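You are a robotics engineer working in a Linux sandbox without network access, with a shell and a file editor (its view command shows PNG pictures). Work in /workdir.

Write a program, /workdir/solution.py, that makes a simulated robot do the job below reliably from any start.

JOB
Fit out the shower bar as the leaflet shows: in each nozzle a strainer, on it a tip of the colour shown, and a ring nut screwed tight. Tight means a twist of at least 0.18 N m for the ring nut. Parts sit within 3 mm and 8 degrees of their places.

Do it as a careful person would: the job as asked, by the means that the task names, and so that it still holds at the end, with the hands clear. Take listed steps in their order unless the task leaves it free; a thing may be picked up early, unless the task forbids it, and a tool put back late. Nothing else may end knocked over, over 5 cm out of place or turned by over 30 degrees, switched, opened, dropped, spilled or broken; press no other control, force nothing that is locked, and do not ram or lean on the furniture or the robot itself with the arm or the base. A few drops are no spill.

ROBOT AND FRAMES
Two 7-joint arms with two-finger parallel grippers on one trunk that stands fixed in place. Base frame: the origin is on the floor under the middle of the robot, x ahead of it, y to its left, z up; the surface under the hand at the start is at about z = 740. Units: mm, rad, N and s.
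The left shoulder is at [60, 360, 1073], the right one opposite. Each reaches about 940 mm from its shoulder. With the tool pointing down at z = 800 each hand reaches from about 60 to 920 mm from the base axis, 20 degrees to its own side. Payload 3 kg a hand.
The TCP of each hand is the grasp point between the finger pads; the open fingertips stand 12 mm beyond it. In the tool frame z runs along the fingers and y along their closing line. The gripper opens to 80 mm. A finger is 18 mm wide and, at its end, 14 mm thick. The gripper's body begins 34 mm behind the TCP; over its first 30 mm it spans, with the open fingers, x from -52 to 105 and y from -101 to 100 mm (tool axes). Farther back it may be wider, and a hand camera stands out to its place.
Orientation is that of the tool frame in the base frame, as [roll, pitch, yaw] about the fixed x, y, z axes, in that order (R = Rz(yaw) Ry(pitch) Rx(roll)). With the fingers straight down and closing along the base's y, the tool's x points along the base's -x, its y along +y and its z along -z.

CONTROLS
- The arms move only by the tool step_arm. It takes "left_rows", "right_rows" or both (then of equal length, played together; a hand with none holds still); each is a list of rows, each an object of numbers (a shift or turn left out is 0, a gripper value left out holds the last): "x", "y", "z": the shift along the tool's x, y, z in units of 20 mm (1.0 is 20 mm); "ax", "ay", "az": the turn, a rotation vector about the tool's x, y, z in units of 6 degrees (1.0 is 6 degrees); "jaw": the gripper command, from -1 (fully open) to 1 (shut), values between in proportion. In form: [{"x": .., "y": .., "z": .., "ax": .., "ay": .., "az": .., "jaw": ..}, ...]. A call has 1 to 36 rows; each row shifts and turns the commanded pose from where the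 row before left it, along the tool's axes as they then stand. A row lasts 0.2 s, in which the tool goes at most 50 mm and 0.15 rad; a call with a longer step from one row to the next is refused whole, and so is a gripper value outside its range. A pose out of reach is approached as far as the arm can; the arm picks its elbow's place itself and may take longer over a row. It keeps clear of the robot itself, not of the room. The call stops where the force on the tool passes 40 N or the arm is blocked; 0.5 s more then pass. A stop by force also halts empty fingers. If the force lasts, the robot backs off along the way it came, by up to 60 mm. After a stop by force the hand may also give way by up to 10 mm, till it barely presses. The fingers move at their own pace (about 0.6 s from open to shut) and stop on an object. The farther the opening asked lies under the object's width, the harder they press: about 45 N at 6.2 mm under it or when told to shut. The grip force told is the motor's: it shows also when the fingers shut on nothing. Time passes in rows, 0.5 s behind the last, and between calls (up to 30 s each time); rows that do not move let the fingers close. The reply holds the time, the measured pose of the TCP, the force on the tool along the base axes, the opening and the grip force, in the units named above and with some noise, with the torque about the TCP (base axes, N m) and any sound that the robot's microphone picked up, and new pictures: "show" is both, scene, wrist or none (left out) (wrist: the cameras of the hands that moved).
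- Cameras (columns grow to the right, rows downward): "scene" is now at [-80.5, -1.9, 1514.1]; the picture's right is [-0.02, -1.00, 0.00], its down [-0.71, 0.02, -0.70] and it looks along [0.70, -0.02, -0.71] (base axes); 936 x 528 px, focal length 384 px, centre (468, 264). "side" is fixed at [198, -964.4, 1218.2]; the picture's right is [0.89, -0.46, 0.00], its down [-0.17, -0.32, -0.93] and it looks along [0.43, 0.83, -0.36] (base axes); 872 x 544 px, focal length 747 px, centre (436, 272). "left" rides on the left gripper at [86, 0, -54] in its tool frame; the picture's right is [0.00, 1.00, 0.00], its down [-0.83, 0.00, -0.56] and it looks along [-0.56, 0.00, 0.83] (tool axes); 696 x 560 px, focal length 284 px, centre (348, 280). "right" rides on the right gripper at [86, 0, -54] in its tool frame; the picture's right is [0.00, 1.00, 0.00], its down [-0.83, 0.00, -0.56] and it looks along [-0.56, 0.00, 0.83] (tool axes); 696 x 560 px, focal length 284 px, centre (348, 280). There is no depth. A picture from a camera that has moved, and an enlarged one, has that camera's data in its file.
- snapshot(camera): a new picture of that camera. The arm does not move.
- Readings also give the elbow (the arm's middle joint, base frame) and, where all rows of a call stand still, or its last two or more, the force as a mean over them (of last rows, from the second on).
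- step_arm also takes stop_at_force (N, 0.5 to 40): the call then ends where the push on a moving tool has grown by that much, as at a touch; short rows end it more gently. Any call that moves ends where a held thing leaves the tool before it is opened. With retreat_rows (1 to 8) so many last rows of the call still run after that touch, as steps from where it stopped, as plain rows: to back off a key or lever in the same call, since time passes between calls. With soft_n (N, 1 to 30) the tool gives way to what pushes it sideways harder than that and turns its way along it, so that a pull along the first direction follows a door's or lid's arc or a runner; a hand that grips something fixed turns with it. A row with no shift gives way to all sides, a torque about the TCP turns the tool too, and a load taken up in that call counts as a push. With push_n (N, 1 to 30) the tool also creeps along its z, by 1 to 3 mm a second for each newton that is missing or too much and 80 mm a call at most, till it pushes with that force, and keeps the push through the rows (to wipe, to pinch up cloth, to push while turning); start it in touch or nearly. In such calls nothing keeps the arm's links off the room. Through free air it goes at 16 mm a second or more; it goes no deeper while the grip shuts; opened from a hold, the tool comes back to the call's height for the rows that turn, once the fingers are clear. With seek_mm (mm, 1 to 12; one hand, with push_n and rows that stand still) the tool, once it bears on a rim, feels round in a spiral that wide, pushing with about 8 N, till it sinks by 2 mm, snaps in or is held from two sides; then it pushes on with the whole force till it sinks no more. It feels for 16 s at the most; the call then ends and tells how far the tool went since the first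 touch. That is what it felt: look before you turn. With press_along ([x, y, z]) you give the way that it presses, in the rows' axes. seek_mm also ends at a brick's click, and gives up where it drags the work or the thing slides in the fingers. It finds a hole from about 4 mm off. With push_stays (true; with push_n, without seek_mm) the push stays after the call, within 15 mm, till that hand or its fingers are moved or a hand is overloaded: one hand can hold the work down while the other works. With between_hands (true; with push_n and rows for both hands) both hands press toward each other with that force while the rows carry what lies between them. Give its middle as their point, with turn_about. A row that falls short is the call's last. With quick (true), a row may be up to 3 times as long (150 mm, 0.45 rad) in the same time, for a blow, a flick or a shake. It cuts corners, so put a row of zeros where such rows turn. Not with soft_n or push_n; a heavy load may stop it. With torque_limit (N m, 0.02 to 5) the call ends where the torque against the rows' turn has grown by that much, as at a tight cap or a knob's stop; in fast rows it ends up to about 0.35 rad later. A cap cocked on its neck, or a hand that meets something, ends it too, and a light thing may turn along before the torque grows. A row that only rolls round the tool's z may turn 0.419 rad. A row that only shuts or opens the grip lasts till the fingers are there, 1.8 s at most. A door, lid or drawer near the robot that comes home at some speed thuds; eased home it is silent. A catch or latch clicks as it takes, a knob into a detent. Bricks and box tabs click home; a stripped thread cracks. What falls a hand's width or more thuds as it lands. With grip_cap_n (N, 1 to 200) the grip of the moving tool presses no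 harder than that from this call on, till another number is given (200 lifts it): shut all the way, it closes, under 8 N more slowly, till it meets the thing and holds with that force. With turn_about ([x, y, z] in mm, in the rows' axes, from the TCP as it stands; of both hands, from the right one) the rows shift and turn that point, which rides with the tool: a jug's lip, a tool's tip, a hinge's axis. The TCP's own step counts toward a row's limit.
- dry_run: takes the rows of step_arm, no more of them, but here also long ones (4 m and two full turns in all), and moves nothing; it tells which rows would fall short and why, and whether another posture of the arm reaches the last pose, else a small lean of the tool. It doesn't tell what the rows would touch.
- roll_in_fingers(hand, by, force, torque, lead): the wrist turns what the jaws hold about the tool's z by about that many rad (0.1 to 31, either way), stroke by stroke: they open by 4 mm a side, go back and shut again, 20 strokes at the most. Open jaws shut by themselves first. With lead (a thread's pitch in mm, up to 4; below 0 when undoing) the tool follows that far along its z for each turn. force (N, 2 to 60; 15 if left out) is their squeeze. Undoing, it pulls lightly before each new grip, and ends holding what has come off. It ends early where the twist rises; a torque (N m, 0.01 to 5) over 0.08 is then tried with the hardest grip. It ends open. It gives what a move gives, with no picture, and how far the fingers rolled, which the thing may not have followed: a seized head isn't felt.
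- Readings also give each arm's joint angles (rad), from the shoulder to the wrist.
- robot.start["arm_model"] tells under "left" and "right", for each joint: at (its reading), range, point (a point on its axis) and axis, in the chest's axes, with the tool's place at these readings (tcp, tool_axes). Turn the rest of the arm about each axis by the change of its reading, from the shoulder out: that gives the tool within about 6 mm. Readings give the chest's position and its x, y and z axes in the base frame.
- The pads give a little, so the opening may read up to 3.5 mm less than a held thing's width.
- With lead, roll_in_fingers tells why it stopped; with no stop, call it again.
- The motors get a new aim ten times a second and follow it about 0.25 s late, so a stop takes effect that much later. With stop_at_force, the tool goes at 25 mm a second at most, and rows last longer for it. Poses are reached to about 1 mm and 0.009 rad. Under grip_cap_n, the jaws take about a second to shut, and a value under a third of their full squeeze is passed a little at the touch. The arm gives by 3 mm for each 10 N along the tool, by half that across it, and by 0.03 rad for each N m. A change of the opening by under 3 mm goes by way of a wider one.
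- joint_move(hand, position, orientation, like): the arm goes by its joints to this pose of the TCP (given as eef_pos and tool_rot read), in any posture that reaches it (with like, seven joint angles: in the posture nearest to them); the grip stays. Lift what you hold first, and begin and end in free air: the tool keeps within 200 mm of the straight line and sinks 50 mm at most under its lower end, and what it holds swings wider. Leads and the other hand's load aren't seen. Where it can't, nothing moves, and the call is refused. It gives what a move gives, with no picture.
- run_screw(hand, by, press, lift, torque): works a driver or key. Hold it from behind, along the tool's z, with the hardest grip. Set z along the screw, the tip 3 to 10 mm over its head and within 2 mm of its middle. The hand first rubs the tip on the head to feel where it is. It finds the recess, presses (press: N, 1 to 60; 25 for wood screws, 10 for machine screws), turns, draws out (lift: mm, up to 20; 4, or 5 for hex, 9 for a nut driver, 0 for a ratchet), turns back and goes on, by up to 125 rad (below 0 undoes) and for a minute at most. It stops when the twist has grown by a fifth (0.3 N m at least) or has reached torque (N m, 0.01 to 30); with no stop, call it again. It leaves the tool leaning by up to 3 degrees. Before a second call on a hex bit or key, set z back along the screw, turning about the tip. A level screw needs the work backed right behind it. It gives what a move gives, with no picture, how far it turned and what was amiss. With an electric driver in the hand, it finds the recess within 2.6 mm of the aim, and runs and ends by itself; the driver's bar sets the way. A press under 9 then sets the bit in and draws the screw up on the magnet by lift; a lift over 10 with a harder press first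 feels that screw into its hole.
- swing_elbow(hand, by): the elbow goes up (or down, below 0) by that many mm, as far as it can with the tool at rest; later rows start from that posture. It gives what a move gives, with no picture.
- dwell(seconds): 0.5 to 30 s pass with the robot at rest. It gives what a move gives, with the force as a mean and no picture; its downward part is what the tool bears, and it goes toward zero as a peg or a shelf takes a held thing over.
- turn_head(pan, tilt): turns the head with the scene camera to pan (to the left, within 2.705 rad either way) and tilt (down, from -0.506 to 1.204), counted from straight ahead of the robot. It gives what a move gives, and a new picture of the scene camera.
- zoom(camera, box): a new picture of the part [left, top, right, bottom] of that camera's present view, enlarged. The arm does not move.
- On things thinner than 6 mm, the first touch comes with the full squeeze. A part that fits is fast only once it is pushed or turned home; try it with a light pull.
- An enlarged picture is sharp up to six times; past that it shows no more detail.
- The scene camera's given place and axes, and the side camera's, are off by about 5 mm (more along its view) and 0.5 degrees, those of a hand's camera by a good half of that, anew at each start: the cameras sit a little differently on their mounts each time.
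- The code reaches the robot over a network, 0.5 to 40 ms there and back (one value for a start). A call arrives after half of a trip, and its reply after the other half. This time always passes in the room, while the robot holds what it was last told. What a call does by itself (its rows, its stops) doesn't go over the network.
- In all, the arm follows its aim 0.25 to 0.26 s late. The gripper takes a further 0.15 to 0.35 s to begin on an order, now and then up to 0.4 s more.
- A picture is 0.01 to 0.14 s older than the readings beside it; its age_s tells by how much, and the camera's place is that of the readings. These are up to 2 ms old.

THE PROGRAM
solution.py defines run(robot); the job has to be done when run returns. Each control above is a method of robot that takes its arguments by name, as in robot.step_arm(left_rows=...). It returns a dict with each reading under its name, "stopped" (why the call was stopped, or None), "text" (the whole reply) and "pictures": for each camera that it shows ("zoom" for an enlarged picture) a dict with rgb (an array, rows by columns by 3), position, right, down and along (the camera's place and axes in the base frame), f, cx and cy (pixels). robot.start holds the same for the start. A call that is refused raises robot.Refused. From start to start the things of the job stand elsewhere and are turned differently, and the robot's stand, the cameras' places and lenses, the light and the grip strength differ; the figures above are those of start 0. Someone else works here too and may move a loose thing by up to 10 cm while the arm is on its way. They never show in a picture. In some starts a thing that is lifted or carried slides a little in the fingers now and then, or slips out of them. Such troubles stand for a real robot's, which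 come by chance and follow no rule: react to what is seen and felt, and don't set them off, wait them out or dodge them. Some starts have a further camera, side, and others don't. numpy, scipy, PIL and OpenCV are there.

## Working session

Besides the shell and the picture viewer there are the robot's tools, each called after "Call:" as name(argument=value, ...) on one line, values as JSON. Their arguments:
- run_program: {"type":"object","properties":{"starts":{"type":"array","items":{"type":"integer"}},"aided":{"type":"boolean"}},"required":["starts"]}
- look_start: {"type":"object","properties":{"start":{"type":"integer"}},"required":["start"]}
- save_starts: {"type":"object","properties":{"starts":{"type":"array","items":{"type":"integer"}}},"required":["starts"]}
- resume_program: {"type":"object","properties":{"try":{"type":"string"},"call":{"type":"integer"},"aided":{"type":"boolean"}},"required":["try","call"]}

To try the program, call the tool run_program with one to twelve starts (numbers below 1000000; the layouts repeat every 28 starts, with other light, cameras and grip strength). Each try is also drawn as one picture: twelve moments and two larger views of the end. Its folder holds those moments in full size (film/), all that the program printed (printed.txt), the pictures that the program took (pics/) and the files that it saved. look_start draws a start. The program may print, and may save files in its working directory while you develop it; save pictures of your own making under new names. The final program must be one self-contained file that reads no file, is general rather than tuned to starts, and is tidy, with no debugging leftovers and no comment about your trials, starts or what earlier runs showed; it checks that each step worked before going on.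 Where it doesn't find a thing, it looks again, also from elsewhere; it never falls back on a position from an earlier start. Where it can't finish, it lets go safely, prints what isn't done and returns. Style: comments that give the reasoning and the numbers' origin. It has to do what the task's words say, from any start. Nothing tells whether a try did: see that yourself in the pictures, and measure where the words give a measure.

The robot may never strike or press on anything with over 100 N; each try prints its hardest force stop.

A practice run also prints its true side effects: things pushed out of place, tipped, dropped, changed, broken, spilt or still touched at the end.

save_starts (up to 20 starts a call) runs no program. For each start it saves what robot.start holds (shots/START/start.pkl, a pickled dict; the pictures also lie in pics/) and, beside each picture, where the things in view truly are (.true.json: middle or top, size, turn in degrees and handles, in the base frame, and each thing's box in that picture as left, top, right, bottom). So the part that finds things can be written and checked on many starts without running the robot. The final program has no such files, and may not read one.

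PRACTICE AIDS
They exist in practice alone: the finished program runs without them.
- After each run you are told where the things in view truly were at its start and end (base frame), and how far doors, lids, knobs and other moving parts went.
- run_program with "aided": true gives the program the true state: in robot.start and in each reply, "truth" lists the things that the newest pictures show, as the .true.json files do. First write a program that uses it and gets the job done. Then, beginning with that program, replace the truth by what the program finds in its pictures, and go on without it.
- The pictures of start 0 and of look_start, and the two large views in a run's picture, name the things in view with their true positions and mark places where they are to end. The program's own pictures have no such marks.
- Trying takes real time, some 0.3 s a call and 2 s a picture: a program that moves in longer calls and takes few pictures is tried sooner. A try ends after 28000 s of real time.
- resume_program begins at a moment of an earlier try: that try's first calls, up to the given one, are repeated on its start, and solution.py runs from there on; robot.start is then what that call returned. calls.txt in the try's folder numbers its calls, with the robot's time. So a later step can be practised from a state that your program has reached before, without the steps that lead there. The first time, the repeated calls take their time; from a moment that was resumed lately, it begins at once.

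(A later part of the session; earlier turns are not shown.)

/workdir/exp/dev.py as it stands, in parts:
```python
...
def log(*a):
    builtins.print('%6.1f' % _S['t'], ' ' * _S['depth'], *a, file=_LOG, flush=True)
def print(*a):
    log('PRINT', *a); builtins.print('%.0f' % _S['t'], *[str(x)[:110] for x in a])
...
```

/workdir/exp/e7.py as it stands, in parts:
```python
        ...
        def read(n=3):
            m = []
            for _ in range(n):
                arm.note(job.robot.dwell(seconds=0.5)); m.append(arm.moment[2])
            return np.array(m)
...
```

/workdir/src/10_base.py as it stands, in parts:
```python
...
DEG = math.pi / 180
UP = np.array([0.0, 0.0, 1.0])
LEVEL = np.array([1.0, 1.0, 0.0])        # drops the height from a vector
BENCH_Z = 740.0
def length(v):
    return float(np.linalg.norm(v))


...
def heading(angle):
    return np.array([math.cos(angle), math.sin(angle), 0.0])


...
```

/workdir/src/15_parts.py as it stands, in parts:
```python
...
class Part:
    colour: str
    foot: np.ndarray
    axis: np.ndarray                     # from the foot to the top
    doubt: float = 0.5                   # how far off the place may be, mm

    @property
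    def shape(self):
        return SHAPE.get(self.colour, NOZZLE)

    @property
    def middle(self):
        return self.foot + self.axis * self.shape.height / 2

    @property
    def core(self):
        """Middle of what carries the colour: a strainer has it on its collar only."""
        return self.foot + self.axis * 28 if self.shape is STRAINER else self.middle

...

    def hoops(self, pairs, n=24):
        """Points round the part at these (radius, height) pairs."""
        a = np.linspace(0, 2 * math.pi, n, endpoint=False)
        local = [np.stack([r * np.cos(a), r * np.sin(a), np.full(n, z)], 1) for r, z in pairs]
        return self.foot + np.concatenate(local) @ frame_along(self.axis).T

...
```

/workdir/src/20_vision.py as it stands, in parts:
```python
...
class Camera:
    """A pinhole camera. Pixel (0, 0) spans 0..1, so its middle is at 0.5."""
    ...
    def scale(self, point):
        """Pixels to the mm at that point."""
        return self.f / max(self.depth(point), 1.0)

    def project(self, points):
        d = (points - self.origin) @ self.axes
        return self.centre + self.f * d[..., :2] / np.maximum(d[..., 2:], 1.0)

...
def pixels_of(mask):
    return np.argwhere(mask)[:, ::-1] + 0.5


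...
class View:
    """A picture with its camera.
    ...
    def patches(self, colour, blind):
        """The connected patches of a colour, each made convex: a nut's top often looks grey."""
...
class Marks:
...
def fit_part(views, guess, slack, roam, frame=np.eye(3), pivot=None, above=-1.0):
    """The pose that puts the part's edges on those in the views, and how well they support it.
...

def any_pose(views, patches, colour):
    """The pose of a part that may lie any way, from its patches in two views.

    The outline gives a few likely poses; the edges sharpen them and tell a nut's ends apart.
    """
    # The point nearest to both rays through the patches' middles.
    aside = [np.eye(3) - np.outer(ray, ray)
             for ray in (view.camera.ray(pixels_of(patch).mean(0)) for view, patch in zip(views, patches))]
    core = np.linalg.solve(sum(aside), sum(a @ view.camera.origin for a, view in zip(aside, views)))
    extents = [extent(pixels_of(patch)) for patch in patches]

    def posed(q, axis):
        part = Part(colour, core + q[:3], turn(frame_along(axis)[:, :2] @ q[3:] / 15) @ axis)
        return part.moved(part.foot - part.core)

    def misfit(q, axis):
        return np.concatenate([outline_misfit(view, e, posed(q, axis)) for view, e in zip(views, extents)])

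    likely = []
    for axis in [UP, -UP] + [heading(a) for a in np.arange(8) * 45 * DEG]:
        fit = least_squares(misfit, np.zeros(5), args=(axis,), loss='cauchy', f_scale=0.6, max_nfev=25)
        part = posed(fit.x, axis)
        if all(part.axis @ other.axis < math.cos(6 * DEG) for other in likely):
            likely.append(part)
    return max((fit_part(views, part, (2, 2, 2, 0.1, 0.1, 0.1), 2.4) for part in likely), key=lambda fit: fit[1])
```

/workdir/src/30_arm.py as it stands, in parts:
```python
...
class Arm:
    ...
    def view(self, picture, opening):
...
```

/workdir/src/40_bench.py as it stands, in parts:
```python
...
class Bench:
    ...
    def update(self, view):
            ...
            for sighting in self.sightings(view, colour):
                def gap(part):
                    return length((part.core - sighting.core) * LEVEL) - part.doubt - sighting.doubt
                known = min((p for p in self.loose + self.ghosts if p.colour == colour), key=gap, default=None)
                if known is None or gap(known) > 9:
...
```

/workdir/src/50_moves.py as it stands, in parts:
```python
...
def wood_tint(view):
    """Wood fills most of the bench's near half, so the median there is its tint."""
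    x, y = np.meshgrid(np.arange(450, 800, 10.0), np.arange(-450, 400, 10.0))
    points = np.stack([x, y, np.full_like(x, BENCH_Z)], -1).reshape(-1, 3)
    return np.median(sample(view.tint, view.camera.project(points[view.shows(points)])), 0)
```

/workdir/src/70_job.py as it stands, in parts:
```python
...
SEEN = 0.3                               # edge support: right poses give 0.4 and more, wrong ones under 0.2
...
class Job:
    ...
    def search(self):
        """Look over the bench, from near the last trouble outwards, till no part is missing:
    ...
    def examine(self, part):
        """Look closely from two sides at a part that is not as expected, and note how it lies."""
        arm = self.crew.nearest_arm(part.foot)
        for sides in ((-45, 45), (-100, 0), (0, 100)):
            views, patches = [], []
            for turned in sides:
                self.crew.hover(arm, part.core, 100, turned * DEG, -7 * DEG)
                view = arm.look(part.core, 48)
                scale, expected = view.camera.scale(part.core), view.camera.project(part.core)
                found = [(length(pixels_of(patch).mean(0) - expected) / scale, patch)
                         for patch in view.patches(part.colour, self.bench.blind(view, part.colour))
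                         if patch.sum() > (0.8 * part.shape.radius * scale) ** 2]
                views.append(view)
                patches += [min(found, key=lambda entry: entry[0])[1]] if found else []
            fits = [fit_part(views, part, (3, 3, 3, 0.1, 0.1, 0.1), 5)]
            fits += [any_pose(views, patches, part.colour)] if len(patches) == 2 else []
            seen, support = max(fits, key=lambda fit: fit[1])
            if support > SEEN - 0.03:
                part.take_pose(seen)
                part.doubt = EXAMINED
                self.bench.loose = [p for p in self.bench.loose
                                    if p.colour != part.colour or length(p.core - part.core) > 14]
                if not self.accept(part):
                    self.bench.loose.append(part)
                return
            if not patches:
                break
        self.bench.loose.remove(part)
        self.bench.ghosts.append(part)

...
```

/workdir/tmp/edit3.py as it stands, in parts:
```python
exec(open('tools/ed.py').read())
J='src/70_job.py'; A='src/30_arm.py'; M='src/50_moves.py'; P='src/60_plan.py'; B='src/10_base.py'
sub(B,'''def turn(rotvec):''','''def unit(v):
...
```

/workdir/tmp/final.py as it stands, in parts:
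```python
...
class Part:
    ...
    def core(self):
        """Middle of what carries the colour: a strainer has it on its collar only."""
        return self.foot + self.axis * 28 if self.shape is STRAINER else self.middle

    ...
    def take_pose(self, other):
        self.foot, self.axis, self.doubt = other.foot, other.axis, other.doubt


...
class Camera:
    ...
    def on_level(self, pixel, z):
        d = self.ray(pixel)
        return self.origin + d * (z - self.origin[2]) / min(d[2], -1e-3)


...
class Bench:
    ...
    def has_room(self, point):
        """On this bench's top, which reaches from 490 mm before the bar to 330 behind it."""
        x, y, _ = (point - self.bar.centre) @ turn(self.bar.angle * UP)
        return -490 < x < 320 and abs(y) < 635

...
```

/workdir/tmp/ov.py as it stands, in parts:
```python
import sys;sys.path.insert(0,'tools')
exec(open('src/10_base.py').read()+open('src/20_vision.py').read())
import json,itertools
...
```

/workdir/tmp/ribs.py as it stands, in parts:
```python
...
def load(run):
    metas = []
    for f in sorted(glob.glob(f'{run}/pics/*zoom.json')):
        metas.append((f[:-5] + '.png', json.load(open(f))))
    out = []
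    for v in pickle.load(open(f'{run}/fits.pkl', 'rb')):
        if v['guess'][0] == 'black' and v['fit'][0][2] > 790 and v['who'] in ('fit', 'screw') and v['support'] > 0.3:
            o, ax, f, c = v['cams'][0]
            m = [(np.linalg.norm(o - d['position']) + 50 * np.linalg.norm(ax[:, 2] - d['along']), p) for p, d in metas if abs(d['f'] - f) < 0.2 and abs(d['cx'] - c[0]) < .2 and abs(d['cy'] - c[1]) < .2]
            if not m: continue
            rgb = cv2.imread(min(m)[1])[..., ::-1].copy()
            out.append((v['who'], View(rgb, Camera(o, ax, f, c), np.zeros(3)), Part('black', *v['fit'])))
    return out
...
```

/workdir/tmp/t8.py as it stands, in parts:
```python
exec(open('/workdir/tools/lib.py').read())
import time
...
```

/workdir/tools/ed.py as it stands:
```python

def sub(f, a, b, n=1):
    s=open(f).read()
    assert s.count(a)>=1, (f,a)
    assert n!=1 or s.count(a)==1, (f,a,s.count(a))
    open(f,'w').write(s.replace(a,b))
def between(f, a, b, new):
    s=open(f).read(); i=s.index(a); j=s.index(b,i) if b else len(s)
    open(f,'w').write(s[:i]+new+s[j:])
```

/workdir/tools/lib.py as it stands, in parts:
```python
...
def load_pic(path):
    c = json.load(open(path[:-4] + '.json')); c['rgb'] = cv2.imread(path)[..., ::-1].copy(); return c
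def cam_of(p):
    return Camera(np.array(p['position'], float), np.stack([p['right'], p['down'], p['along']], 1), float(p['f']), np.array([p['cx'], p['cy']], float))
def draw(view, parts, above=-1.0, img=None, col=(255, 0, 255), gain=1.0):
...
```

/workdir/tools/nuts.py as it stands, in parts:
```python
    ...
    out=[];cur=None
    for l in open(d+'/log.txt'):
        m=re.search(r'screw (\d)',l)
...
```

View /workdir/tmp/v.jpg

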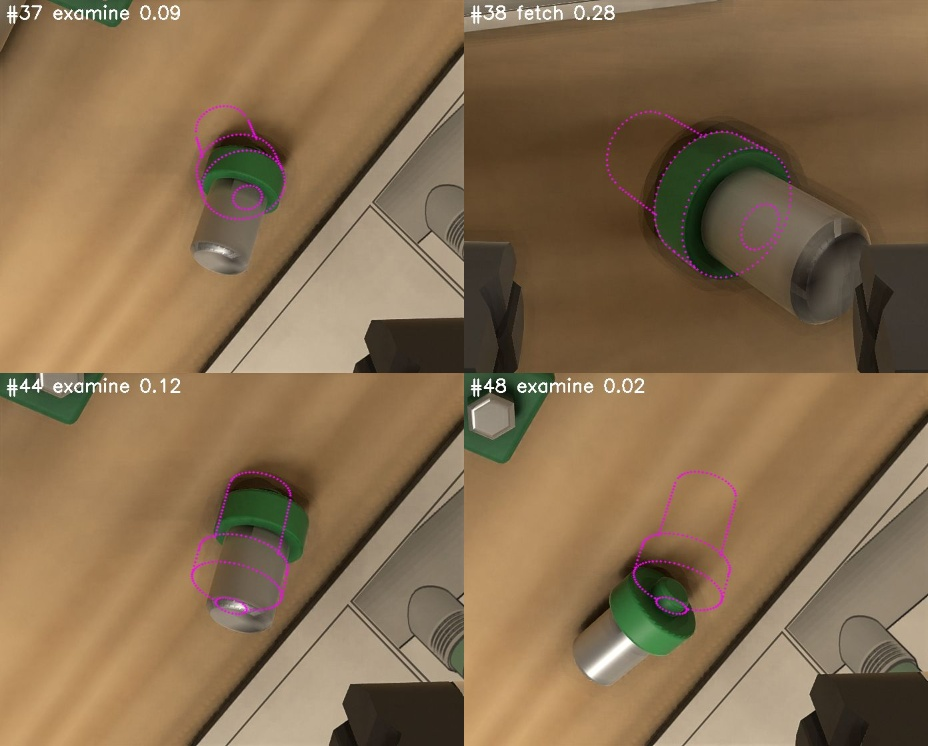

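```bash
cd /workdir && python3 - <<'EOF'
exec(open('tools/ed.py').read())
f='src/20_vision.py'
between(f, "    likely = []\n", None, '''    likely = []
    for axis in [UP, -UP] + [heading(a) for a in np.arange(8) * 45 * DEG]:
        fit = least_squares(misfit, np.zeros(5), args=(axis,), loss='cauchy', f_scale=0.6, max_nfev=25)
        part = posed(fit.x, axis)
        for twin in (part, Part(colour, 2 * part.core - part.foot, -part.axis)):
            if all(twin.axis @ other.axis < math.cos(6 * DEG) for other in likely):
                likely.append(twin)
    fits = [fit_part(views, part, (2, 2, 2, 0.1, 0.1, 0.1), 2.4) for part in likely]
    return max(((part, support * (part.lowest > BENCH_Z - 4)) for part, support in fits), key=lambda fit: fit[1])
''')
sub(f, "    The outline gives a few likely poses; the edges sharpen them and tell a nut's ends apart.\n",
       "    The outline gives a few likely poses, each as good as its twin turned end for end. The edges\n    sharpen them and tell the twins apart, and so does the bench, which no part can sink into.\n")
sub('src/15_parts.py', "    def hoops(self, pairs, n=24):", '''    @property
    def lowest(self):
        return self.hoops(self.shape.section)[:, 2].min()

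    def hoops(self, pairs, n=24):''')
EOF
cat > tmp/ap.py <<'EOF'
# replay every any_pose of the given runs on the saved pictures
exec(open('/workdir/tools/lib.py').read())
import re,time
for d in sys.argv[1:]:
    F=pickle.load(open(d+'/fits.pkl','rb')); L=open(d+'/log.txt').read().split('\n')
    J={f:json.load(open(f)) for f in sorted(glob.glob(d+'/pics/*.json')) if 'true' not in f}
    wood={}
    for side in ('left','right'):
        f=[f for f in J if f.endswith(side+'.json')][1]; p=load_pic(f[:-5]+'.png')
        wood[side]=wood_tint(View(p['rgb'],cam_of(p),np.zeros(3)))
    for e in F:
        if e['who']!='examine' : continue
        k=next(i for i,l in enumerate(L) if '#%d '%e['n'] in l)
        old=next((l for l in L[k+1:k+14] if 'any_pose' in l and '#' not in l),None)
        if not old or old.split()[0]!=L[k].split()[0]: continue
        side='left' if 'route l' in next(l for l in L[k::-1] if ' route ' in l and 'NEAR' not in l) else 'right'
        views=[];patches=[]; part=Part(*e['guess'])
        for o,ax,f,c in e['cams']:
            js=min((x for x in J if 'zoom' in x),key=lambda x:length(np.array(J[x]['position'])-o)/10+abs(J[x]['f']-f)+abs(J[x]['cx']-c[0])+abs(J[x]['cy']-c[1]))
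            v=View(load_pic(js[:-5]+'.png')['rgb'],Camera(o,ax,f,c),wood[side]); views.append(v)
            ex=v.camera.project(part.core); sc=v.camera.scale(part.core)
            fd=[(length(pixels_of(p).mean(0)-ex),p) for p in v.patches(part.colour,v.hidden) if p.sum()>(0.8*part.shape.radius*sc)**2]
            if fd: patches.append(min(fd,key=lambda x:x[0])[1])
        if len(patches)<2: continue
        t0=time.time(); p,s=any_pose(views,patches,part.colour)
        print(d[-7:],e['n'],part.colour,p.foot.round(),'t%.0f s%.2f low %.1f'%(p.tilt/DEG,s,p.lowest-740),'%.0fs'%(time.time()-t0),'| true',L[k].split()[-1],'| old',re.sub(r'\[[^\]]*\]','',old.split('any_pose')[1]).split()[1:],flush=True)
EOF
python3 tmp/ap.py runs/029_start35 runs/029_start32 runs/029_start40 runs/029_start30 2>&1 | tail -60
```

```text
start35 1 green [738.  15. 740.] t0 s0.57 low 0.2 1s | true t0 | old ['t0.5', 's', '0.58']
start35 2 yellow [736. -42. 738.] t0 s0.65 low -1.7 2s | true t0 | old ['t0.5', 's', '0.65']
start35 3 black [822. -36. 739.] t0 s0.58 low -1.0 1s | true t0 | old ['t0.5', 's', '0.58']
start35 37 green [863.  41. 771.] t144 s0.53 low -0.4 2s | true t144 | old ['t34.9', 's', '0.32']
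start35 39 green [865.  49. 772.] t144 s0.50 low 0.1 1s | true t144 | old ['t34.8', 's', '0.32']
start35 41 green [878.  40. 752.] t91 s0.18 low 0.8 2s | true t143 | old ['t47.1', 's', '0.22']
start35 44 green [877.  50. 753.] t93 s0.18 low 0.9 1s | true t144 | old ['t48.0', 's', '0.23']
start35 45 green [885.  54. 748.] t83 s0.20 low -0.5 2s | true t144 | old ['t22.6', 's', '0.24']
start35 46 green [866.  60. 771.] t144 s0.56 low -0.1 1s | true t144 | old ['t35.8', 's', '0.33']
start35 48 green [866.  29. 747.] t80 s0.51 low -1.1 1s | true t81 | old ['t80.0', 's', '0.50']
start35 53 green [421. -15. 747.] t80 s0.49 low -1.0 1s | true t82 | old ['t80.0', 's', '0.49']
start35 123 black [ 683. -240.  766.] t177 s0.37 low -0.2 1s | true t180 | old ['t177.9', 's', '0.36']
start35 127 black [534. -77. 758.] t90 s0.54 low 0.5 2s | true t90 | old ['t90.2', 's', '0.54']
start32 1 green [ 737. -187.  740.] t1 s0.54 low -0.4 2s | true t0 | old ['t1.0', 's', '0.54']
start32 2 yellow [737. -34. 740.] t0 s0.68 low -0.0 2s | true t0 | old ['t0.1', 's', '0.68']
start32 3 black [ 948. -315.  739.] t0 s0.60 low -1.0 1s | true t0 | old ['t0.4', 's', '0.59']
start32 32 green [731.  87. 756.] t23 s0.13 low 13.8 2s | true t81 | old ['t80.8', 's', '0.48']
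start32 36 green [ 620. -128.  747.] t80 s0.43 low -0.7 1s | true t81 | old ['t80.5', 's', '0.42']
start32 40 green [ 623. -123.  747.] t80 s0.46 low -0.7 1s | true t82 | old ['t80.4', 's', '0.45']
start32 120 black [ 306. -774.  660.] t20 s0.00 low -85.6 2s | true t0 | old ['t89.8', 's', '0.24']
start32 121 black [ 320. -764.  675.] t16 s0.00 low -69.4 2s | true t0 | old ['t90.1', 's', '0.30']
start32 123 black [ 333. -736.  776.] t156 s0.07 low 5.7 2s | true t0 | old ['t155.3', 's', '0.07']
start32 124 black [ 372. -752.  759.] t94 s0.03 low -0.8 2s | true t0 | old ['t74.8', 's', '0.05']
start32 125 black [ 295. -744.  710.] t8 s0.00 low -32.1 2s | true t0 | old ['t111.0', 's', '0.15']
start40 1 green [813. 151. 740.] t0 s0.57 low 0.0 1s | true t0 | old ['t0.2', 's', '0.57']
start40 2 green [784.  45. 740.] t0 s0.57 low 0.0 1s | true t0 | old ['t0.2', 's', '0.57']
start40 3 yellow [888.  94. 740.] t1 s0.52 low -0.2 2s | true t0 | old ['t1.0', 's', '0.52']
start40 4 black [895. -71. 740.] t0 s0.62 low 0.0 1s | true t0 | old ['t0.3', 's', '0.62']
start40 33 green [758.  37. 747.] t79 s0.50 low -0.9 1s | true t81 | old ['t79.4', 's', '0.49']
start40 39 green [789.  43. 748.] t81 s0.53 low 0.3 1s | true t82 | old ['t81.0', 's', '0.52']
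start40 103 black [ 709. -369.  765.] t178 s0.36 low -1.1 1s | true t180 | old ['t178.2', 's', '0.36']
start40 107 black [ 660. -135.  759.] t91 s0.56 low 0.3 1s | true t90 | old ['t91.4', 's', '0.56']
start30 1 red [ 747. -146.  740.] t0 s0.63 low -0.5 2s | true t0 | old ['t0.1', 's', '0.63']
start30 29 green [ 584. -147.  748.] t80 s0.51 low 0.0 1s | true t81 | old ['t80.2', 's', '0.50']
start30 33 green [ 414. -131.  747.] t81 s0.43 low -0.4 1s | true t82 | old ['t80.6', 's', '0.43']
start30 37 green [394. 118. 748.] t81 s0.49 low 0.4 1s | true t81 | old ['t80.8', 's', '0.48']
start30 41 green [ 414. -110.  746.] t79 s0.47 low -1.4 1s | true t82 | old ['t79.5', 's', '0.47']
start30 108 black [714. -43. 740.] t1 s0.51 low -0.4 1s | true t0 | old ['t1.3', 's', '0.51']
```

```bash
cd /workdir && grep -vE "^\s*[0-9.]+\s+(NEAR|swing|NUTYAW)" runs/029_start32/log.txt | awk '$1>1200 && $1<1330' | cut -c1-190; python3 - <<'EOF'
import cv2, numpy as np
ims=[cv2.imread(f'/workdir/runs/029_start32/f{n:03d}.jpg') for n in (120,121,122,123)]
ims=[cv2.resize(i,(464,373)) for i in ims]
cv2.imwrite('/workdir/tmp/v.jpg',np.vstack([np.hstack(ims[:2]),np.hstack(ims[2:])]))
EOF
```

```text
1200.1  fit
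1200.1   DROP at row 2 of 13
1203.2   play 9 {} [619.5   1.2 883.1] y-23 l7 err [ 0.4  0.2 -0.6] w 20.6 g 0.1 F [ 0.9  0.1 -0.1] M [-0.01 -0.01 -0.01]  heard: thud
1204.9   route l [770.3   1.3 891.2] y-30 l7 err [ 0.6 -0.3  1. ] q [ 0.3  1.   0.2  1.1 -0.2  1.   0. ] elb 22 wall 374
1204.9   #117 check_grip black [770.4   0.8 868.5] t0.6 d [-0.02  0.06 -1.18] s 0.05 truth [ -0.2  69.2 -69.3] t0
1204.9  PRINT the ring nut is no longer in the fingers as it was
1204.9  free_hands
1207.1  fetch Move(2.8 right black [ 291.  -698.4  740. ] t0.0 pick [ 291.  -698.4  762. ] y-60 l-7 op 49 put [770.4   1.  825.8] y-75 l-7 noz 3)
1214.5   route l [530. 466. 980.] y0 l0 err [-0.2  1.4  0.8] q [-0.3 -0.1  0.   2.4  0.   0.8 -0.2] elb -0 wall 243
1217.2   route r [ 291.  -698.4  865. ] y-60 l-7 err [-0.5 -0.1  0.1] q [-0.8  0.1 -0.2  2.6  0.   0.6  0. ] elb 4 wall 1055
1218.8   #118 fetch black [ 287.7 -704.4  740. ] t0.2 d [-3.29 -6.02  0.01] s 0.04 truth [482.3 494.4  59.2] t0
1218.8   #119 fetch black [ 288.1 -707.   765.7] t179.8 d [ 0.45 -2.66  0.04] s 0.03 truth [481.8 497.1  59.1] t0
1218.8   examine black [ 291.  -698.4  740. ] t0.0
1223.0    route r [ 291.  -698.4  852.8] y-101 l-7 err [ 0.8  0.2 -0.7] q [-0.7  0.1 -0.3  2.6  0.2  0.5  0.6] elb 10 wall 1063
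1227.9    route r [ 291.  -698.4  852.8] y-11 l-7 err [-0.5  0.5 -0.3] q [-0.7  0.1 -0.2  2.6 -0.1  0.5 -0.7] elb 2 wall 1060
1227.9    #120 examine black [ 290.1 -696.4  738.8] t4.6 d [-0.87  1.95 -1.16] s 0.02 truth [479.  487.   60.4] t0
1227.9    any_pose black [ 292.9 -772.2  675.9] t89.8 [ 1.  -0.1  0. ] s 0.24
1235.5    route r [ 291.  -698.4  852.8] y-156 l-7 err [-1.1  0.6 -0.4] q [-0.7  0.1 -0.3  2.7  0.4  0.4  1.4] elb 11 wall 1057
1240.5    route r [ 291.  -698.4  852.8] y-56 l-7 err [0.3 0.5 0.1] q [-0.7  0.1 -0.3  2.6  0.1  0.6 -0. ] elb 10 wall 1062
1240.5    #121 examine black [ 289.1 -694.1  749.2] t6.3 d [-1.93  4.31  9.2 ] s 0.02 truth [123.8 671.2  -8.9] t0
1240.5    any_pose black [ 318.5 -739.8  728.6] t90.1 [ 0.86 -0.5  -0.  ] s 0.30
1240.5  fetch Move(17.0 right black [ 318.5 -739.8  728.6] t90.1 pick [ 334.9 -749.3  756.9] y-30 l-52 op 49 put None noz None)
1246.0   route r [ 334.9 -749.3  866.5] y-30 l-52 err [0.8 0.5 0. ] q [-0.7  0.6 -0.1  1.8 -0.2  1.6 -0.3] elb 20 wall 1151
1247.6   #122 fetch black [ 320.1 -747.3  728.7] t90.2 d [ 1.64 -7.56  0.03] s 0.04 truth [438.8 543.8  83.4] t0
1253.2  PRINT the ring nut is not between the fingers
1253.2  free_hands
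1253.2  examine black [ 318.5 -739.8  728.6] t90.1
1260.7   route r [ 329.6 -746.2  828.6] y-100 l-7 err [0.3 0.8 0.5] q [-0.7  0.3 -0.2  2.4  0.3  0.6  0.5] elb 26 wall 1100
1265.6   route r [ 329.6 -746.2  828.6] y-10 l-7 err [ 0.1 -0.6  0.2] q [-0.8  0.3 -0.1  2.4 -0.1  0.5 -0.7] elb 6 wall 1104
1265.6   #123 examine black [ 316.  -734.2  727.3] t91.4 d [-2.49  5.54 -1.36] s 0.07 truth [442.9 530.7  85. ] t0
1265.6   any_pose black [ 333.3 -736.4  775.9] t155.3 [ 0.18  0.38 -0.91] s 0.07
1273.3   route r [ 329.6 -746.2  828.6] y-155 l-7 err [ 0.4 -1.1 -0. ] q [-0.7  0.3 -0.3  2.5  0.5  0.4  1.3] elb 34 wall 1094
1278.5   route r [ 329.6 -746.2  828.6] y-55 l-7 err [-0.2 -0.5  0.1] q [-0.8  0.3 -0.2  2.4  0.1  0.6 -0.1] elb 15 wall 1103
1278.5   #124 examine black [ 320.5 -734.7  730.4] t89.1 d [1.98 5.08 1.8 ] s 0.04 truth [438.9 531.8  81.3] t0
1278.5   any_pose black [ 362.5 -763.1  692.5] t74.8 [-0.62  0.74  0.26] s 0.05
1281.6   route r [ 329.6 -746.2  828.6] y-55 l-7 err [-0.8  0.1  0.5] q [-0.8  0.3 -0.2  2.4  0.1  0.6 -0.1] elb 16 wall 1103
1286.7   route r [ 329.6 -746.2  828.6] y45 l-7 err [-0.1  0.7 -0.8] q [-0.9  0.3 -0.1  2.5 -0.3  0.4 -1.5] elb 1 wall 1099
1286.7   #125 examine black [ 320.1 -737.8  722.4] t90.7 d [ 1.62  1.92 -6.27] s 0.02 truth [438.5 533.6  89.8] t0
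1286.7   any_pose black [ 300.4 -728.3  730.1] t111.0 [-0.01 -0.93 -0.36] s 0.15
1286.7  search
1293.1   route r [ 318.5 -739.8 1000. ] y-56 l0 err [-0.5 -0.4  0.8] q [-0.9 -0.2 -0.1  2.5 -0.   0.9  0. ] elb -4 wall 1005
1295.5   route r [ 441.7 -519.8 1000. ] y-23 l0 err [-0.6  0.8  0.4] q [-0.6 -0.3  0.2  2.6  0.1  0.8 -0.1] elb 16 wall 956
1297.5   route r [ 601.7 -519.4 1000. ] y-16 l0 err [ 0.4 -0.1  0.5] q [-0.5  0.1  0.2  2.1 -0.   0.9  0. ] elb -7 wall 1017
1299.3   route r [ 761.7 -519.  1000. ] y-13 l0 err [-0.7  0.3  0.5] q [-0.4  0.6  0.3  1.4 -0.2  1.2  0.1] elb -27 wall 1057
1302.5   route r [ 441.  -219.8 1000. ] y20 l0 err [-0.5  0.6  0.9] q [-0.2 -0.4  0.6  2.6  0.3  0.9 -0.2] elb 64 wall 924
1302.5   update + black[413. -20.]/3 -
1302.5  fetch Move(2.4 left black [413.2 -20.  740. ] t0.0 pick [413.2 -20.  762. ] y-75 l7 op 49 put [770.4   1.  825.8] y-30 l7 noz 3)
1305.0   route r [ 530. -480.  980.] y0 l0 err [-0.1 -1.  -1.4] q [-0.5 -0.1  0.3  2.4  0.   0.8 -0.3] elb 5 wall 988
1311.0   route l [413.2 -20.  865. ] y-75 l7 err [0.5 0.3 0. ] q [ 0.3  0.3  0.4  2.4 -0.1  0.4 -0.4] elb 36 wall 343
1313.4   #126 fetch black [413.8 -20.9 740.1] t0.1 d [-0.22 -0.52  0.06] s 0.62 truth [ 0.2 -1.1  0.1] t0
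1313.4   #127 fetch black [413.8 -20.8 765.7] t179.9 d [-0.01  0.07  0.04] s 0.43 truth [ 0.2 -1.2  0.1] t0
1319.3   play 1 {'grip_cap_n': 20} [413.3 -20.5 762.2] y-75 l7 err [0.5 0.4 0.2] w 36.1 g 17.8 F [-0.9 -0.3  0.1] M [ 0.02  0.02 -0.02] 
1319.3   #128 fetch black [413.8 -21.1 740. ] t0.1 d [ 0.   -0.18 -0.01] s 0.61 truth [-0.8 -0.9  0.2] t0
1320.8  fit
1324.8   route l [769.8   1.6 890.8] y-30 l7 err [-1.  -0.3 -0.1] q [ 0.4  0.9  0.1  1.1 -0.1  1.   0. ] elb 15 wall 380
1324.8   #129 check_grip black [769.2   0.8 868.7] t0.7 d [-0.07  0.04 -0.02] s 0.60 truth [-0.2 -0.8 -0.5] t0
1324.8   #130 fit yellow [770.3   1.2 816.7] t0.2 d [ 0.16 -0.38  0.  ] s 0.67 truth [-0.3 -0.1  0.3] t0
```

View /workdir/tmp/v.jpg

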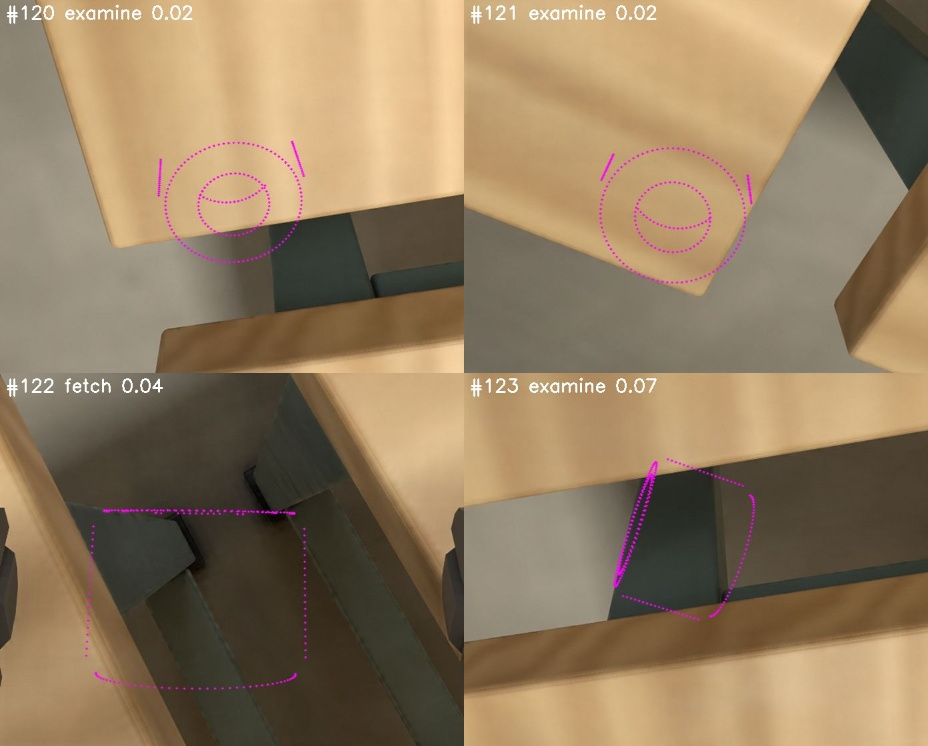

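```bash
cd /workdir && python3 - <<'EOF'
exec(open('tools/ed.py').read())
sub('src/70_job.py', "            if support > SEEN - 0.03:\n                part.take_pose(seen)", "            if support > SEEN - 0.03 and self.bench.has_room(seen.middle):\n                part.take_pose(seen)")
EOF
grep -vE "^\s*[0-9.]+\s+(NEAR|swing|NUTYAW)" runs/029_start30/log.txt | awk '$1>205 && $1<420' | grep -v route | cut -c1-200; echo; grep -vE "^\s*[0-9.]+\s+(NUTYAW)" runs/029_start40/log.txt | awk '$1>660 && $1<712' | cut -c1-200
```

```text
 205.6   #18 fetch green [775.5 203.2 740. ] t0.1 d [-0.11  0.12 -0.01] s 0.57 truth [ 0.5 -1.2 -0.1] t0
 211.6   play 1 {'grip_cap_n': 20} [775.7 203.4 773.1] y-15 l0 err [-0.8  0.3  0.1] w 21.0 g 22.0 F [-0.1 -0.1 -0.1] M [0.04 0.   0.  ] 
 211.6   #19 fetch green [775.9 203.9 740. ] t0.8 d [ 0.45  0.7  -0.03] s 0.56 truth [ 0.3 -0.8 -0.1] t1
 213.0  fit
 216.5   #20 check_grip green [768.9  71.3 837.2] t0.7 d [ 0.08 -0.1  -0.09] s 0.46 truth [ 1.  -1.2 -0.3] t1
 216.5   #21 fit steel [769.7  71.2 808. ] t0.2 d [ 0.16 -0.05  0.02] s 0.45 
 222.5   play 20 {'stop_at_force': 8.0} [770.2  71.1 824.4] y-15 l-1 err [0.  0.4 0.2] w 21.0 g 21.8 F [ 0.3  0.2 -0.3] M [ 0.01  0.03 -0.01] 
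 222.5   let_go
 224.9   #22 fit green [769.4  71.4 785.8] t0.9 d [-0.54  0.47  0.28] s 0.56 truth [ 0.3 -1.4  0.1] t0
 224.9  fetch Move(0.8 left green [721.9 168.9 740. ] t0.0 pick [721.9 168.9 773. ] y-15 l0 op 36 put [769.7   1.3 824.5] y-30 l0 noz 3)
 226.9   update + black[714. -46.]/2 -
 228.3   #23 fetch green [721.9 169.3 740. ] t0.1 d [-0.    0.38 -0.02] s 0.57 truth [ 0.1 -1.3 -0.1] t0
 236.4   play 1 {'grip_cap_n': 20} [721.6 169.3 772.4] y-15 l0 err [-0.4  0.  -0.6] w 20.9 g 22.1 F [-0.1  0.   0. ] M [0.   0.   0.01] 
 236.4   #24 fetch green [721.9 169.4 740. ] t0.6 d [-0.07  0.12 -0.03] s 0.55 truth [ 0.3 -1.5 -0.1] t0
 237.8  fit
 241.5   #25 check_grip green [770.1   1.2 836. ] t1.1 d [ 0.23 -0.11 -0.06] s 0.53 truth [ 0.9 -1.2 -0.2] t1
 241.5   #26 fit steel [769.7   1.3 808. ] t0.1 d [0.01 0.06 0.01] s 0.47 
 247.5   play 20 {'stop_at_force': 8.0} [769.4   1.3 823.8] y-30 l-1 err [-0.4  0.3 -0.1] w 20.9 g 21.8 F [0.4 0.9 0.2] M [ 0.   -0.01  0.02] 
 247.5   let_go
 249.9   #27 fit green [769.2   1.7 785.6] t0.2 d [-0.57  0.69  0.07] s 0.61 truth [ 0.8 -0.8  0.3] t0
 249.9  fetch Move(2.7 right green [ 555.1 -138.4  740. ] t0.0 pick [ 555.1 -138.4  773. ] y15 l0 op 36 put [769.8 -68.7 824.5] y15 l0 noz 2)
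 258.9  fetch Move(0.9 right green [ 550.3 -150.7  740. ] t0.0 pick [ 550.3 -150.7  773. ] y45 l0 op 36 put [769.8 -68.7 824.5] y15 l0 noz 2)
 263.5   #28 fetch green [ 549.7 -159.1  740. ] t0.1 d [-0.61 -8.41 -0.01] s 0.13 truth [16.3  9.1 -8.1] t81
 263.5   examine green [ 550.3 -150.7  740. ] t0.0
 272.0    #29 examine green [ 558.  -149.3  731.5] t11.4 d [ 7.75  1.37 -8.49] s 0.12 truth [10.6  1.8  0.7] t81
 272.0    any_pose green [ 583.5 -147.2  747.7] t80.2 [-0.98 -0.1   0.17] s 0.50
 272.0  fetch Move(22.7 right green [ 583.5 -147.2  747.7] t80.2 pick [ 565.8 -149.8  754. ] y92 l0 op 46 put None noz None)
 282.6   #30 fetch green [ 584.1 -147.5  747.7] t80.2 d [ 0.59 -0.34 -0.03] s 0.45 truth [-0.4 -0.2 -0.8] t81
 288.3   play 1 {'grip_cap_n': 20} [ 566.  -150.1  754. ] y92 l0 err [ 0.2  0.7 -0. ] w 35.5 g 22.0 F [-0.3  0.5  0.4] M [-0.01 -0.01  0.02] 
 288.3   #31 fetch green [ 583.8 -147.2  747.6] t79.9 d [ 0.31 -0.01 -0.12] s 0.44 truth [-0.2 -0.2 -0.8] t81
 289.8  put_down
 297.9   #32 check_grip green [ 416.5 -130.4  771.3] t80.2 d [ 0.06 -0.1  -0.12] s 0.42 truth [ 0.2 -1.3 -0.4] t82
 301.2   play 6 {'stop_at_force': 4} [ 428.9 -119.2  761.2] y-60 l0 err [0.4 0.2 0.1] w 35.5 g 21.7 F [ 0.3 -1.1  0.3] M [ 0.02 -0.02 -0.02] 
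 303.7   play 8 {'stop_at_force': 2.5} [ 428.8 -119.2  753.8] y-60 l0 err [0.3 0.2 0.7] w 35.5 g 22.3 F [0.1 0.5 0.5] M [-0.01  0.   -0.03] stopped in row 8 (right hand): the force on the tool changed
 303.7   let_go
 306.1  examine green [ 415.  -130.5  747.3] t80.0
 316.0   #33 examine green [ 414.4 -130.6  747.2] t80.7 d [-0.54 -0.12 -0.03] s 0.43 truth [ 0.8 -0.5 -0.2] t82
 316.0   any_pose green [ 414.4 -130.6  747.2] t80.6 [0.81 0.56 0.16] s 0.43
 316.0  fetch Move(15.6 right green [ 414.4 -130.6  747.2] t80.7 pick [ 437.2 -114.9  756.8] y215 l24 op 36 put None noz None)
 326.2   update + green[ 446. -109.]/1 -
 327.8   #34 fetch green [ 415.  -130.2  747.3] t80.8 d [0.54 0.38 0.08] s 0.59 truth [ 0.2 -0.8 -0.2] t82
 333.0   play 1 {'grip_cap_n': 20} [ 437.3 -115.1  757. ] y215 l24 err [0.1 0.8 0.2] w 20.9 g 21.5 F [-0.2  0.5 -0.3] M [-0.04  0.01 -0.01] 
 333.0   #35 fetch green [ 415.3 -130.4  747.1] t80.1 d [ 0.82  0.17 -0.12] s 0.65 truth [-0.1 -1.6 -0.2] t81
 334.4  put_down
 347.2   play 9 {} [434.9 120.6 793.4] y15 l-56 err [-0.  -0.8 -0.2] w 0.1 g 15.6 F [-0.4  0.4  0.3] M [ 0.01  0.01 -0.01] stopped in row 9 (right hand): the held thing left the tool; the commanded po
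 347.2  PRINT stopped in row 9 (right hand): the held thing left the tool; the commanded pose is now the measured one
 347.2  free_hands
 352.8  fetch Move(0.8 right green [ 446.3 -108.7  740. ] t0.0 pick [ 446.3 -108.7  773. ] y30 l0 op 36 put [769.8 -68.7 824.5] y15 l0 noz 2)
 357.6   update + green[418. 101.]/2 - green[ 446. -109.]
 357.6  fetch Move(0.8 right green [417.7 100.6 740. ] t0.0 pick [417.7 100.6 773. ] y45 l0 op 36 put [769.8 -68.7 824.5] y15 l0 noz 2)
 360.8   update + green[417. 116.]/2 -
 362.5   #36 fetch green [419.5 104.8 740. ] t0.0 d [1.76 4.26 0.  ] s 0.02 truth [-6.5 16.2 -8.2] t81
 362.5   examine green [417.7 100.6 740. ] t0.0
 377.3    #37 examine green [422.  102.1 729.9] t3.6 d [  4.22   1.54 -10.07] s 0.04 truth [-8.2 19.7  2. ] t81
 377.3    any_pose green [394.1 118.1 748. ] t80.8 [0.97 0.19 0.16] s 0.48
 377.3  fetch Move(22.7 left green [394.1 118.1 748. ] t80.8 pick [415.7 117.7 754. ] y-44 l0 op 44 put None noz None)
 390.0   #38 fetch green [393.7 118.4 748. ] t80.8 d [-0.39  0.31  0.01] s 0.47 truth [ 1.8 -1.1 -0.9] t81
 395.0   play 1 {'grip_cap_n': 20} [416.2 117.7 753.5] y-44 l-0 err [ 0.4  0.  -0.5] w 33.2 g 22.0 F [-0.2  0.5  0. ] M [-0.02  0.02  0.01] 
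 395.0   #39 fetch green [394.9 118.5 748. ] t80.5 d [ 0.83  0.39 -0.02] s 0.48 truth [ 0.5 -0.9  0. ] t82
 396.4  put_down
 401.9   #40 check_grip green [ 418.8 -105.8  772.7] t81.2 d [ 0.17 -0.    0.37] s 0.45 truth [ 0.7 -1.5 -0.5] t82
 404.5   play 6 {'stop_at_force': 4} [ 428.  -125.4  759.9] y-105 l-0 err [-0.3 -0.1 -1.2] w 33.2 g 21.8 F [0.3 0.5 0.3] M [0.01 0.02 0.01] 
 406.6   play 8 {'stop_at_force': 2.5} [ 429.  -125.4  753.1] y-105 l-0 err [ 0.7 -0.1  0. ] w 33.2 g 21.9 F [-0.6  0.4  0.5] M [ 0.02  0.04 -0.01] 
 406.6   let_go
 408.9  examine green [ 419.2 -106.3  748.2] t81.3

 660.9   play 14 {} [815.4   1.3 868.8] y30 l14 err [-3.7  1.5 -2.6] w 0.2 g 4.5 F [ 0.1 -0.3  0.4] M [-0.01 -0.04  0.02]  heard: thud
 660.9   route r [819.1  -0.2 871.4] y30 l14 err [-3.7  1.5 -2.6] q [ 0.4  1.1  0.1  0.9 -0.1  0.9 -0. ] elb -13 wall 858
 660.9   #70 check_grip yellow [815.1   0.8 854.1] t4.6 d [-0.8  -0.73  4.88] s 0.11 truth [  3.1  68.8 -37.1] t0
 660.9  PRINT the yellow tip is no longer in the fingers as it was
 660.9  free_hands
 666.8  search
 671.3   route r [ 530. -480.  980.] y0 l0 err [-0.1 -0.6  3.8] q [-0.1 -0.1 -0.1  2.4 -0.   0.8 -0.2] elb -1 wall 998
 677.4   route l [ 761.1   27.1 1020. ] y-25 l0 err [ 2.6 -1.5 -1.9] q [ 0.4  0.9  0.1  0.8 -0.1  1.4  0. ] elb 6 wall 385
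 678.8   route l [ 781.3   90.6 1010. ] y-20 l0 err [ 0.2 -2.7  2.6] q [ 0.3  0.8  0.   0.9 -0.   1.3  0. ] elb 3 wall 362
 678.8   update + - black[ 777. -402.]
 680.7   route l [ 649.4   80.1 1000. ] y-25 l0 err [ 0.6 -0.4 -0. ] q [ 0.4  0.4  0.1  1.7 -0.   1.   0. ] elb 7 wall 338
 680.7   update + yellow[553. 148.]/2 -
 680.7  fetch Move(3.7 right yellow [552.8 147.7 740. ] t0.0 pick [552.8 147.7 760. ] y45 l14 op 36 put [819.4   0.1 837.7] y30 l14 noz 3)
 685.1   route l [530. 472. 980.] y0 l0 err [-4.1  1.3 -3.3] q [-0.  -0.1 -0.2  2.4 -0.   0.8 -0.2] elb 5 wall 242
 690.5   route r [552.8 147.7 865.8] y45 l14 err [ 6.7 -2.1 -4.1] q [ 0.6  0.7  0.3  1.7 -0.3  0.5  0.2] elb -40 wall 824
 690.5  PRINT the right arm does not reach its pose
 690.5  free_hands
 690.5  fetch Move(3.7 right yellow [552.8 147.7 740. ] t0.0 pick [552.8 147.7 760. ] y45 l14 op 36 put [819.4   0.1 837.7] y30 l14 noz 3)
 692.1   route r [552.8 147.7 865.8] y45 l14 err [ 0.7  1.1 -0.7] q [ 0.6  0.7  0.3  1.8 -0.3  0.5  0.2] elb -42 wall 828
 693.7   #71 fetch yellow [552.5 148.7 740. ] t0.0 d [ 0.92  1.28 -0.03] s 0.61 truth [0.5 0.3 0. ] t0
 704.1   play 1 {'grip_cap_n': 20} [553.  148.8 761. ] y45 l14 err [-0.5  0.1  3. ] w 14.9 g 21.4 F [ 0.  -0.1 -0.7] M [0.01 0.   0.03] 
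 704.1   #72 fetch yellow [552.7 148.5 740. ] t0.3 d [ 0.21 -0.19 -0.02] s 0.53 truth [1.3 0.5 0. ] t0
 705.6  fit
 708.9   route r [819.5   0.  872.7] y30 l14 err [-0.7 -2.2 -0.2] q [ 0.3  1.1  0.2  0.9 -0.2  0.9 -0. ] elb -12 wall 857
 708.9   #73 check_grip yellow [818.7  -2.  851.4] t0.0 d [ 0.06  0.04 -0.08] s 0.62 truth [1.3 0.  0.6] t0
 708.9   #74 fit green [819.4   0.3 785.5] t0.0 d [-0.1   0.04  0.01] s 0.55 truth [ 0.6 -0.3  0.3] t0
```

```bash
cd /workdir && python3 - <<'EOF'
exec(open('tools/ed.py').read())
sub('src/40_bench.py', '''                def gap(part):
                    return length((part.core - sighting.core) * LEVEL) - part.doubt - sighting.doubt
''', '''                def gap(part):           # across the line of sight, as a fallen part lies lower
                    behind = view.camera.on_level(view.camera.project(part.core), sighting.core[2])
                    return length(behind - sighting.core) - part.doubt - sighting.doubt
''')
EOF
python3 - <<'EOF'
import re,glob,numpy as np
for d in sorted(glob.glob('/workdir/runs/029_*')):
    e=[np.linalg.norm([float(x) for x in m.group(1).split()]) for l in open(d+'/log.txt') if (m:=re.search(r'route [lr] .* err \[([^\]]*)\]',l))]
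    print(d[-7:],len(e),np.percentile(e,[50,90,99,100]).round(1))
EOF
ls shots; ls runs/029_start40/pics | head -8
```

```text
start13 95 [1.3 2.4 2.9 2.9]
start30 108 [0.9 1.8 2.2 2.3]
start32 121 [0.9 1.5 2.  2.4]
start35 142 [1.4 2.7 4.  4.5]
start40 126 [1.8 3.8 5.8 8.1]
start62 91 [1.1 1.9 3.1 3.4]
start65 104 [1.5 2.8 3.7 4. ]
start69 105 [1.4 2.4 3.6 4.4]
0
1
10
11
12
13
2
3
4
5
6
7
8
9
000_left.json
000_left.png
000_right.json
000_right.png
000_scene.json
000_scene.png
000_side.json
000_side.png
```

Call:
save_starts(starts=[280000,280001,560002,840003,28004,2805,700006,140007,1408,56009,999890,420011])

```text
shots/280000: start.pkl, pics/000_scene.true.json, pics/000_right.true.json, pics/000_left.true.json, pics/000_side.true.json
shots/280001: start.pkl, pics/000_scene.true.json, pics/000_right.true.json, pics/000_left.true.json, pics/000_side.true.json
shots/560002: start.pkl, pics/000_scene.true.json, pics/000_right.true.json, pics/000_left.true.json, pics/000_side.true.json
shots/840003: start.pkl, pics/000_scene.true.json, pics/000_right.true.json, pics/000_left.true.json, pics/000_side.true.json
shots/28004: start.pkl, pics/000_scene.true.json, pics/000_right.true.json, pics/000_left.true.json, pics/000_side.true.json
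shots/2805: start.pkl, pics/000_scene.true.json, pics/000_right.true.json, pics/000_left.true.json, pics/000_side.true.json
shots/700006: start.pkl, pics/000_scene.true.json, pics/000_right.true.json, pics/000_left.true.json, pics/000_side.true.json
shots/140007: start.pkl, pics/000_scene.true.json, pics/000_right.true.json, pics/000_left.true.json, pics/000_side.true.json
shots/1408: start.pkl, pics/000_scene.true.json, pics/000_right.true.json, pics/000_left.true.json, pics/000_side.true.json
shots/56009: start.pkl, pics/000_scene.true.json, pics/000_right.true.json, pics/000_left.true.json, pics/000_side.true.json
shots/999890: start.pkl, pics/000_scene.true.json, pics/000_right.true.json, pics/000_left.true.json, pics/000_side.true.json
shots/420011: start.pkl, pics/000_scene.true.json, pics/000_right.true.json, pics/000_left.true.json, pics/000_side.true.json
```

```bash
cd /workdir && cat > tools/leaf.py <<'EOF'
import sys,json,cv2,numpy as np,glob
out=[]
for d in sys.argv[1:]:
    tj=d+'/pics/000_scene.true.json'
    im=cv2.imread(d+'/pics/000_scene.png')
    T=[t for t in json.load(open(tj))['things'] if t['name']=='leaflet']
    if not T: print(d,'no leaflet'); continue
    l,t,r,b=[int(x) for x in T[0]['box']]
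    c=cv2.resize(im[max(t-3,0):b+3,l-3:r+3],(400,290),interpolation=cv2.INTER_CUBIC); cv2.putText(c,d.split('/')[-1],(220,22),0,.7,(0,0,255),2); out.append(c)
while len(out)%4: out.append(out[0]*0)
cv2.imwrite('tmp/v.jpg',np.vstack([np.hstack(out[i:i+4]) for i in range(0,len(out),4)]))
EOF
python3 -c "
import json;print(json.load(open('shots/280000/pics/000_scene.true.json'))['things'][-1])"; python3 tools/leaf.py shots/280000 shots/280001 shots/560002 shots/840003 shots/28004 shots/2805 shots/700006 shots/140007 shots/1408 shots/56009 shots/999890 shots/420011
```

```text
{'name': 'strainer holder', 'centre': [660.0, 165.0, 747.0], 'size': [230.0, 40.0, 15.0], 'yaw': -90.0, 'tilt': 0, 'foot_top_z': [740.0, 755.0], 'box': [350, 261, 436, 278]}
shots/280000 no leaflet
shots/280001 no leaflet
shots/560002 no leaflet
shots/840003 no leaflet
shots/28004 no leaflet
shots/2805 no leaflet
shots/700006 no leaflet
shots/140007 no leaflet
shots/1408 no leaflet
shots/56009 no leaflet
shots/999890 no leaflet
shots/420011 no leafletTraceback (most recent call last):
  File "/workdir/tools/leaf.py", line 11, in <module>
    cv2.imwrite('tmp/v.jpg',np.vstack([np.hstack(out[i:i+4]) for i in range(0,len(out),4)]))
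                            ~~~~~~~~~^^^^^^^^^^^^^^^^^^^^^^^^^^^^^^^^^^^^^^^^^^^^^^^^^^^^^^
    return _nx.concatenate(arrs, 0, dtype=dtype, casting=casting)
           ~~~~~~~~~~~~~~~^^^^^^^^^^^^^^^^^^^^^^^^^^^^^^^^^^^^^^^
ValueError: need at least one array to concatenate
```

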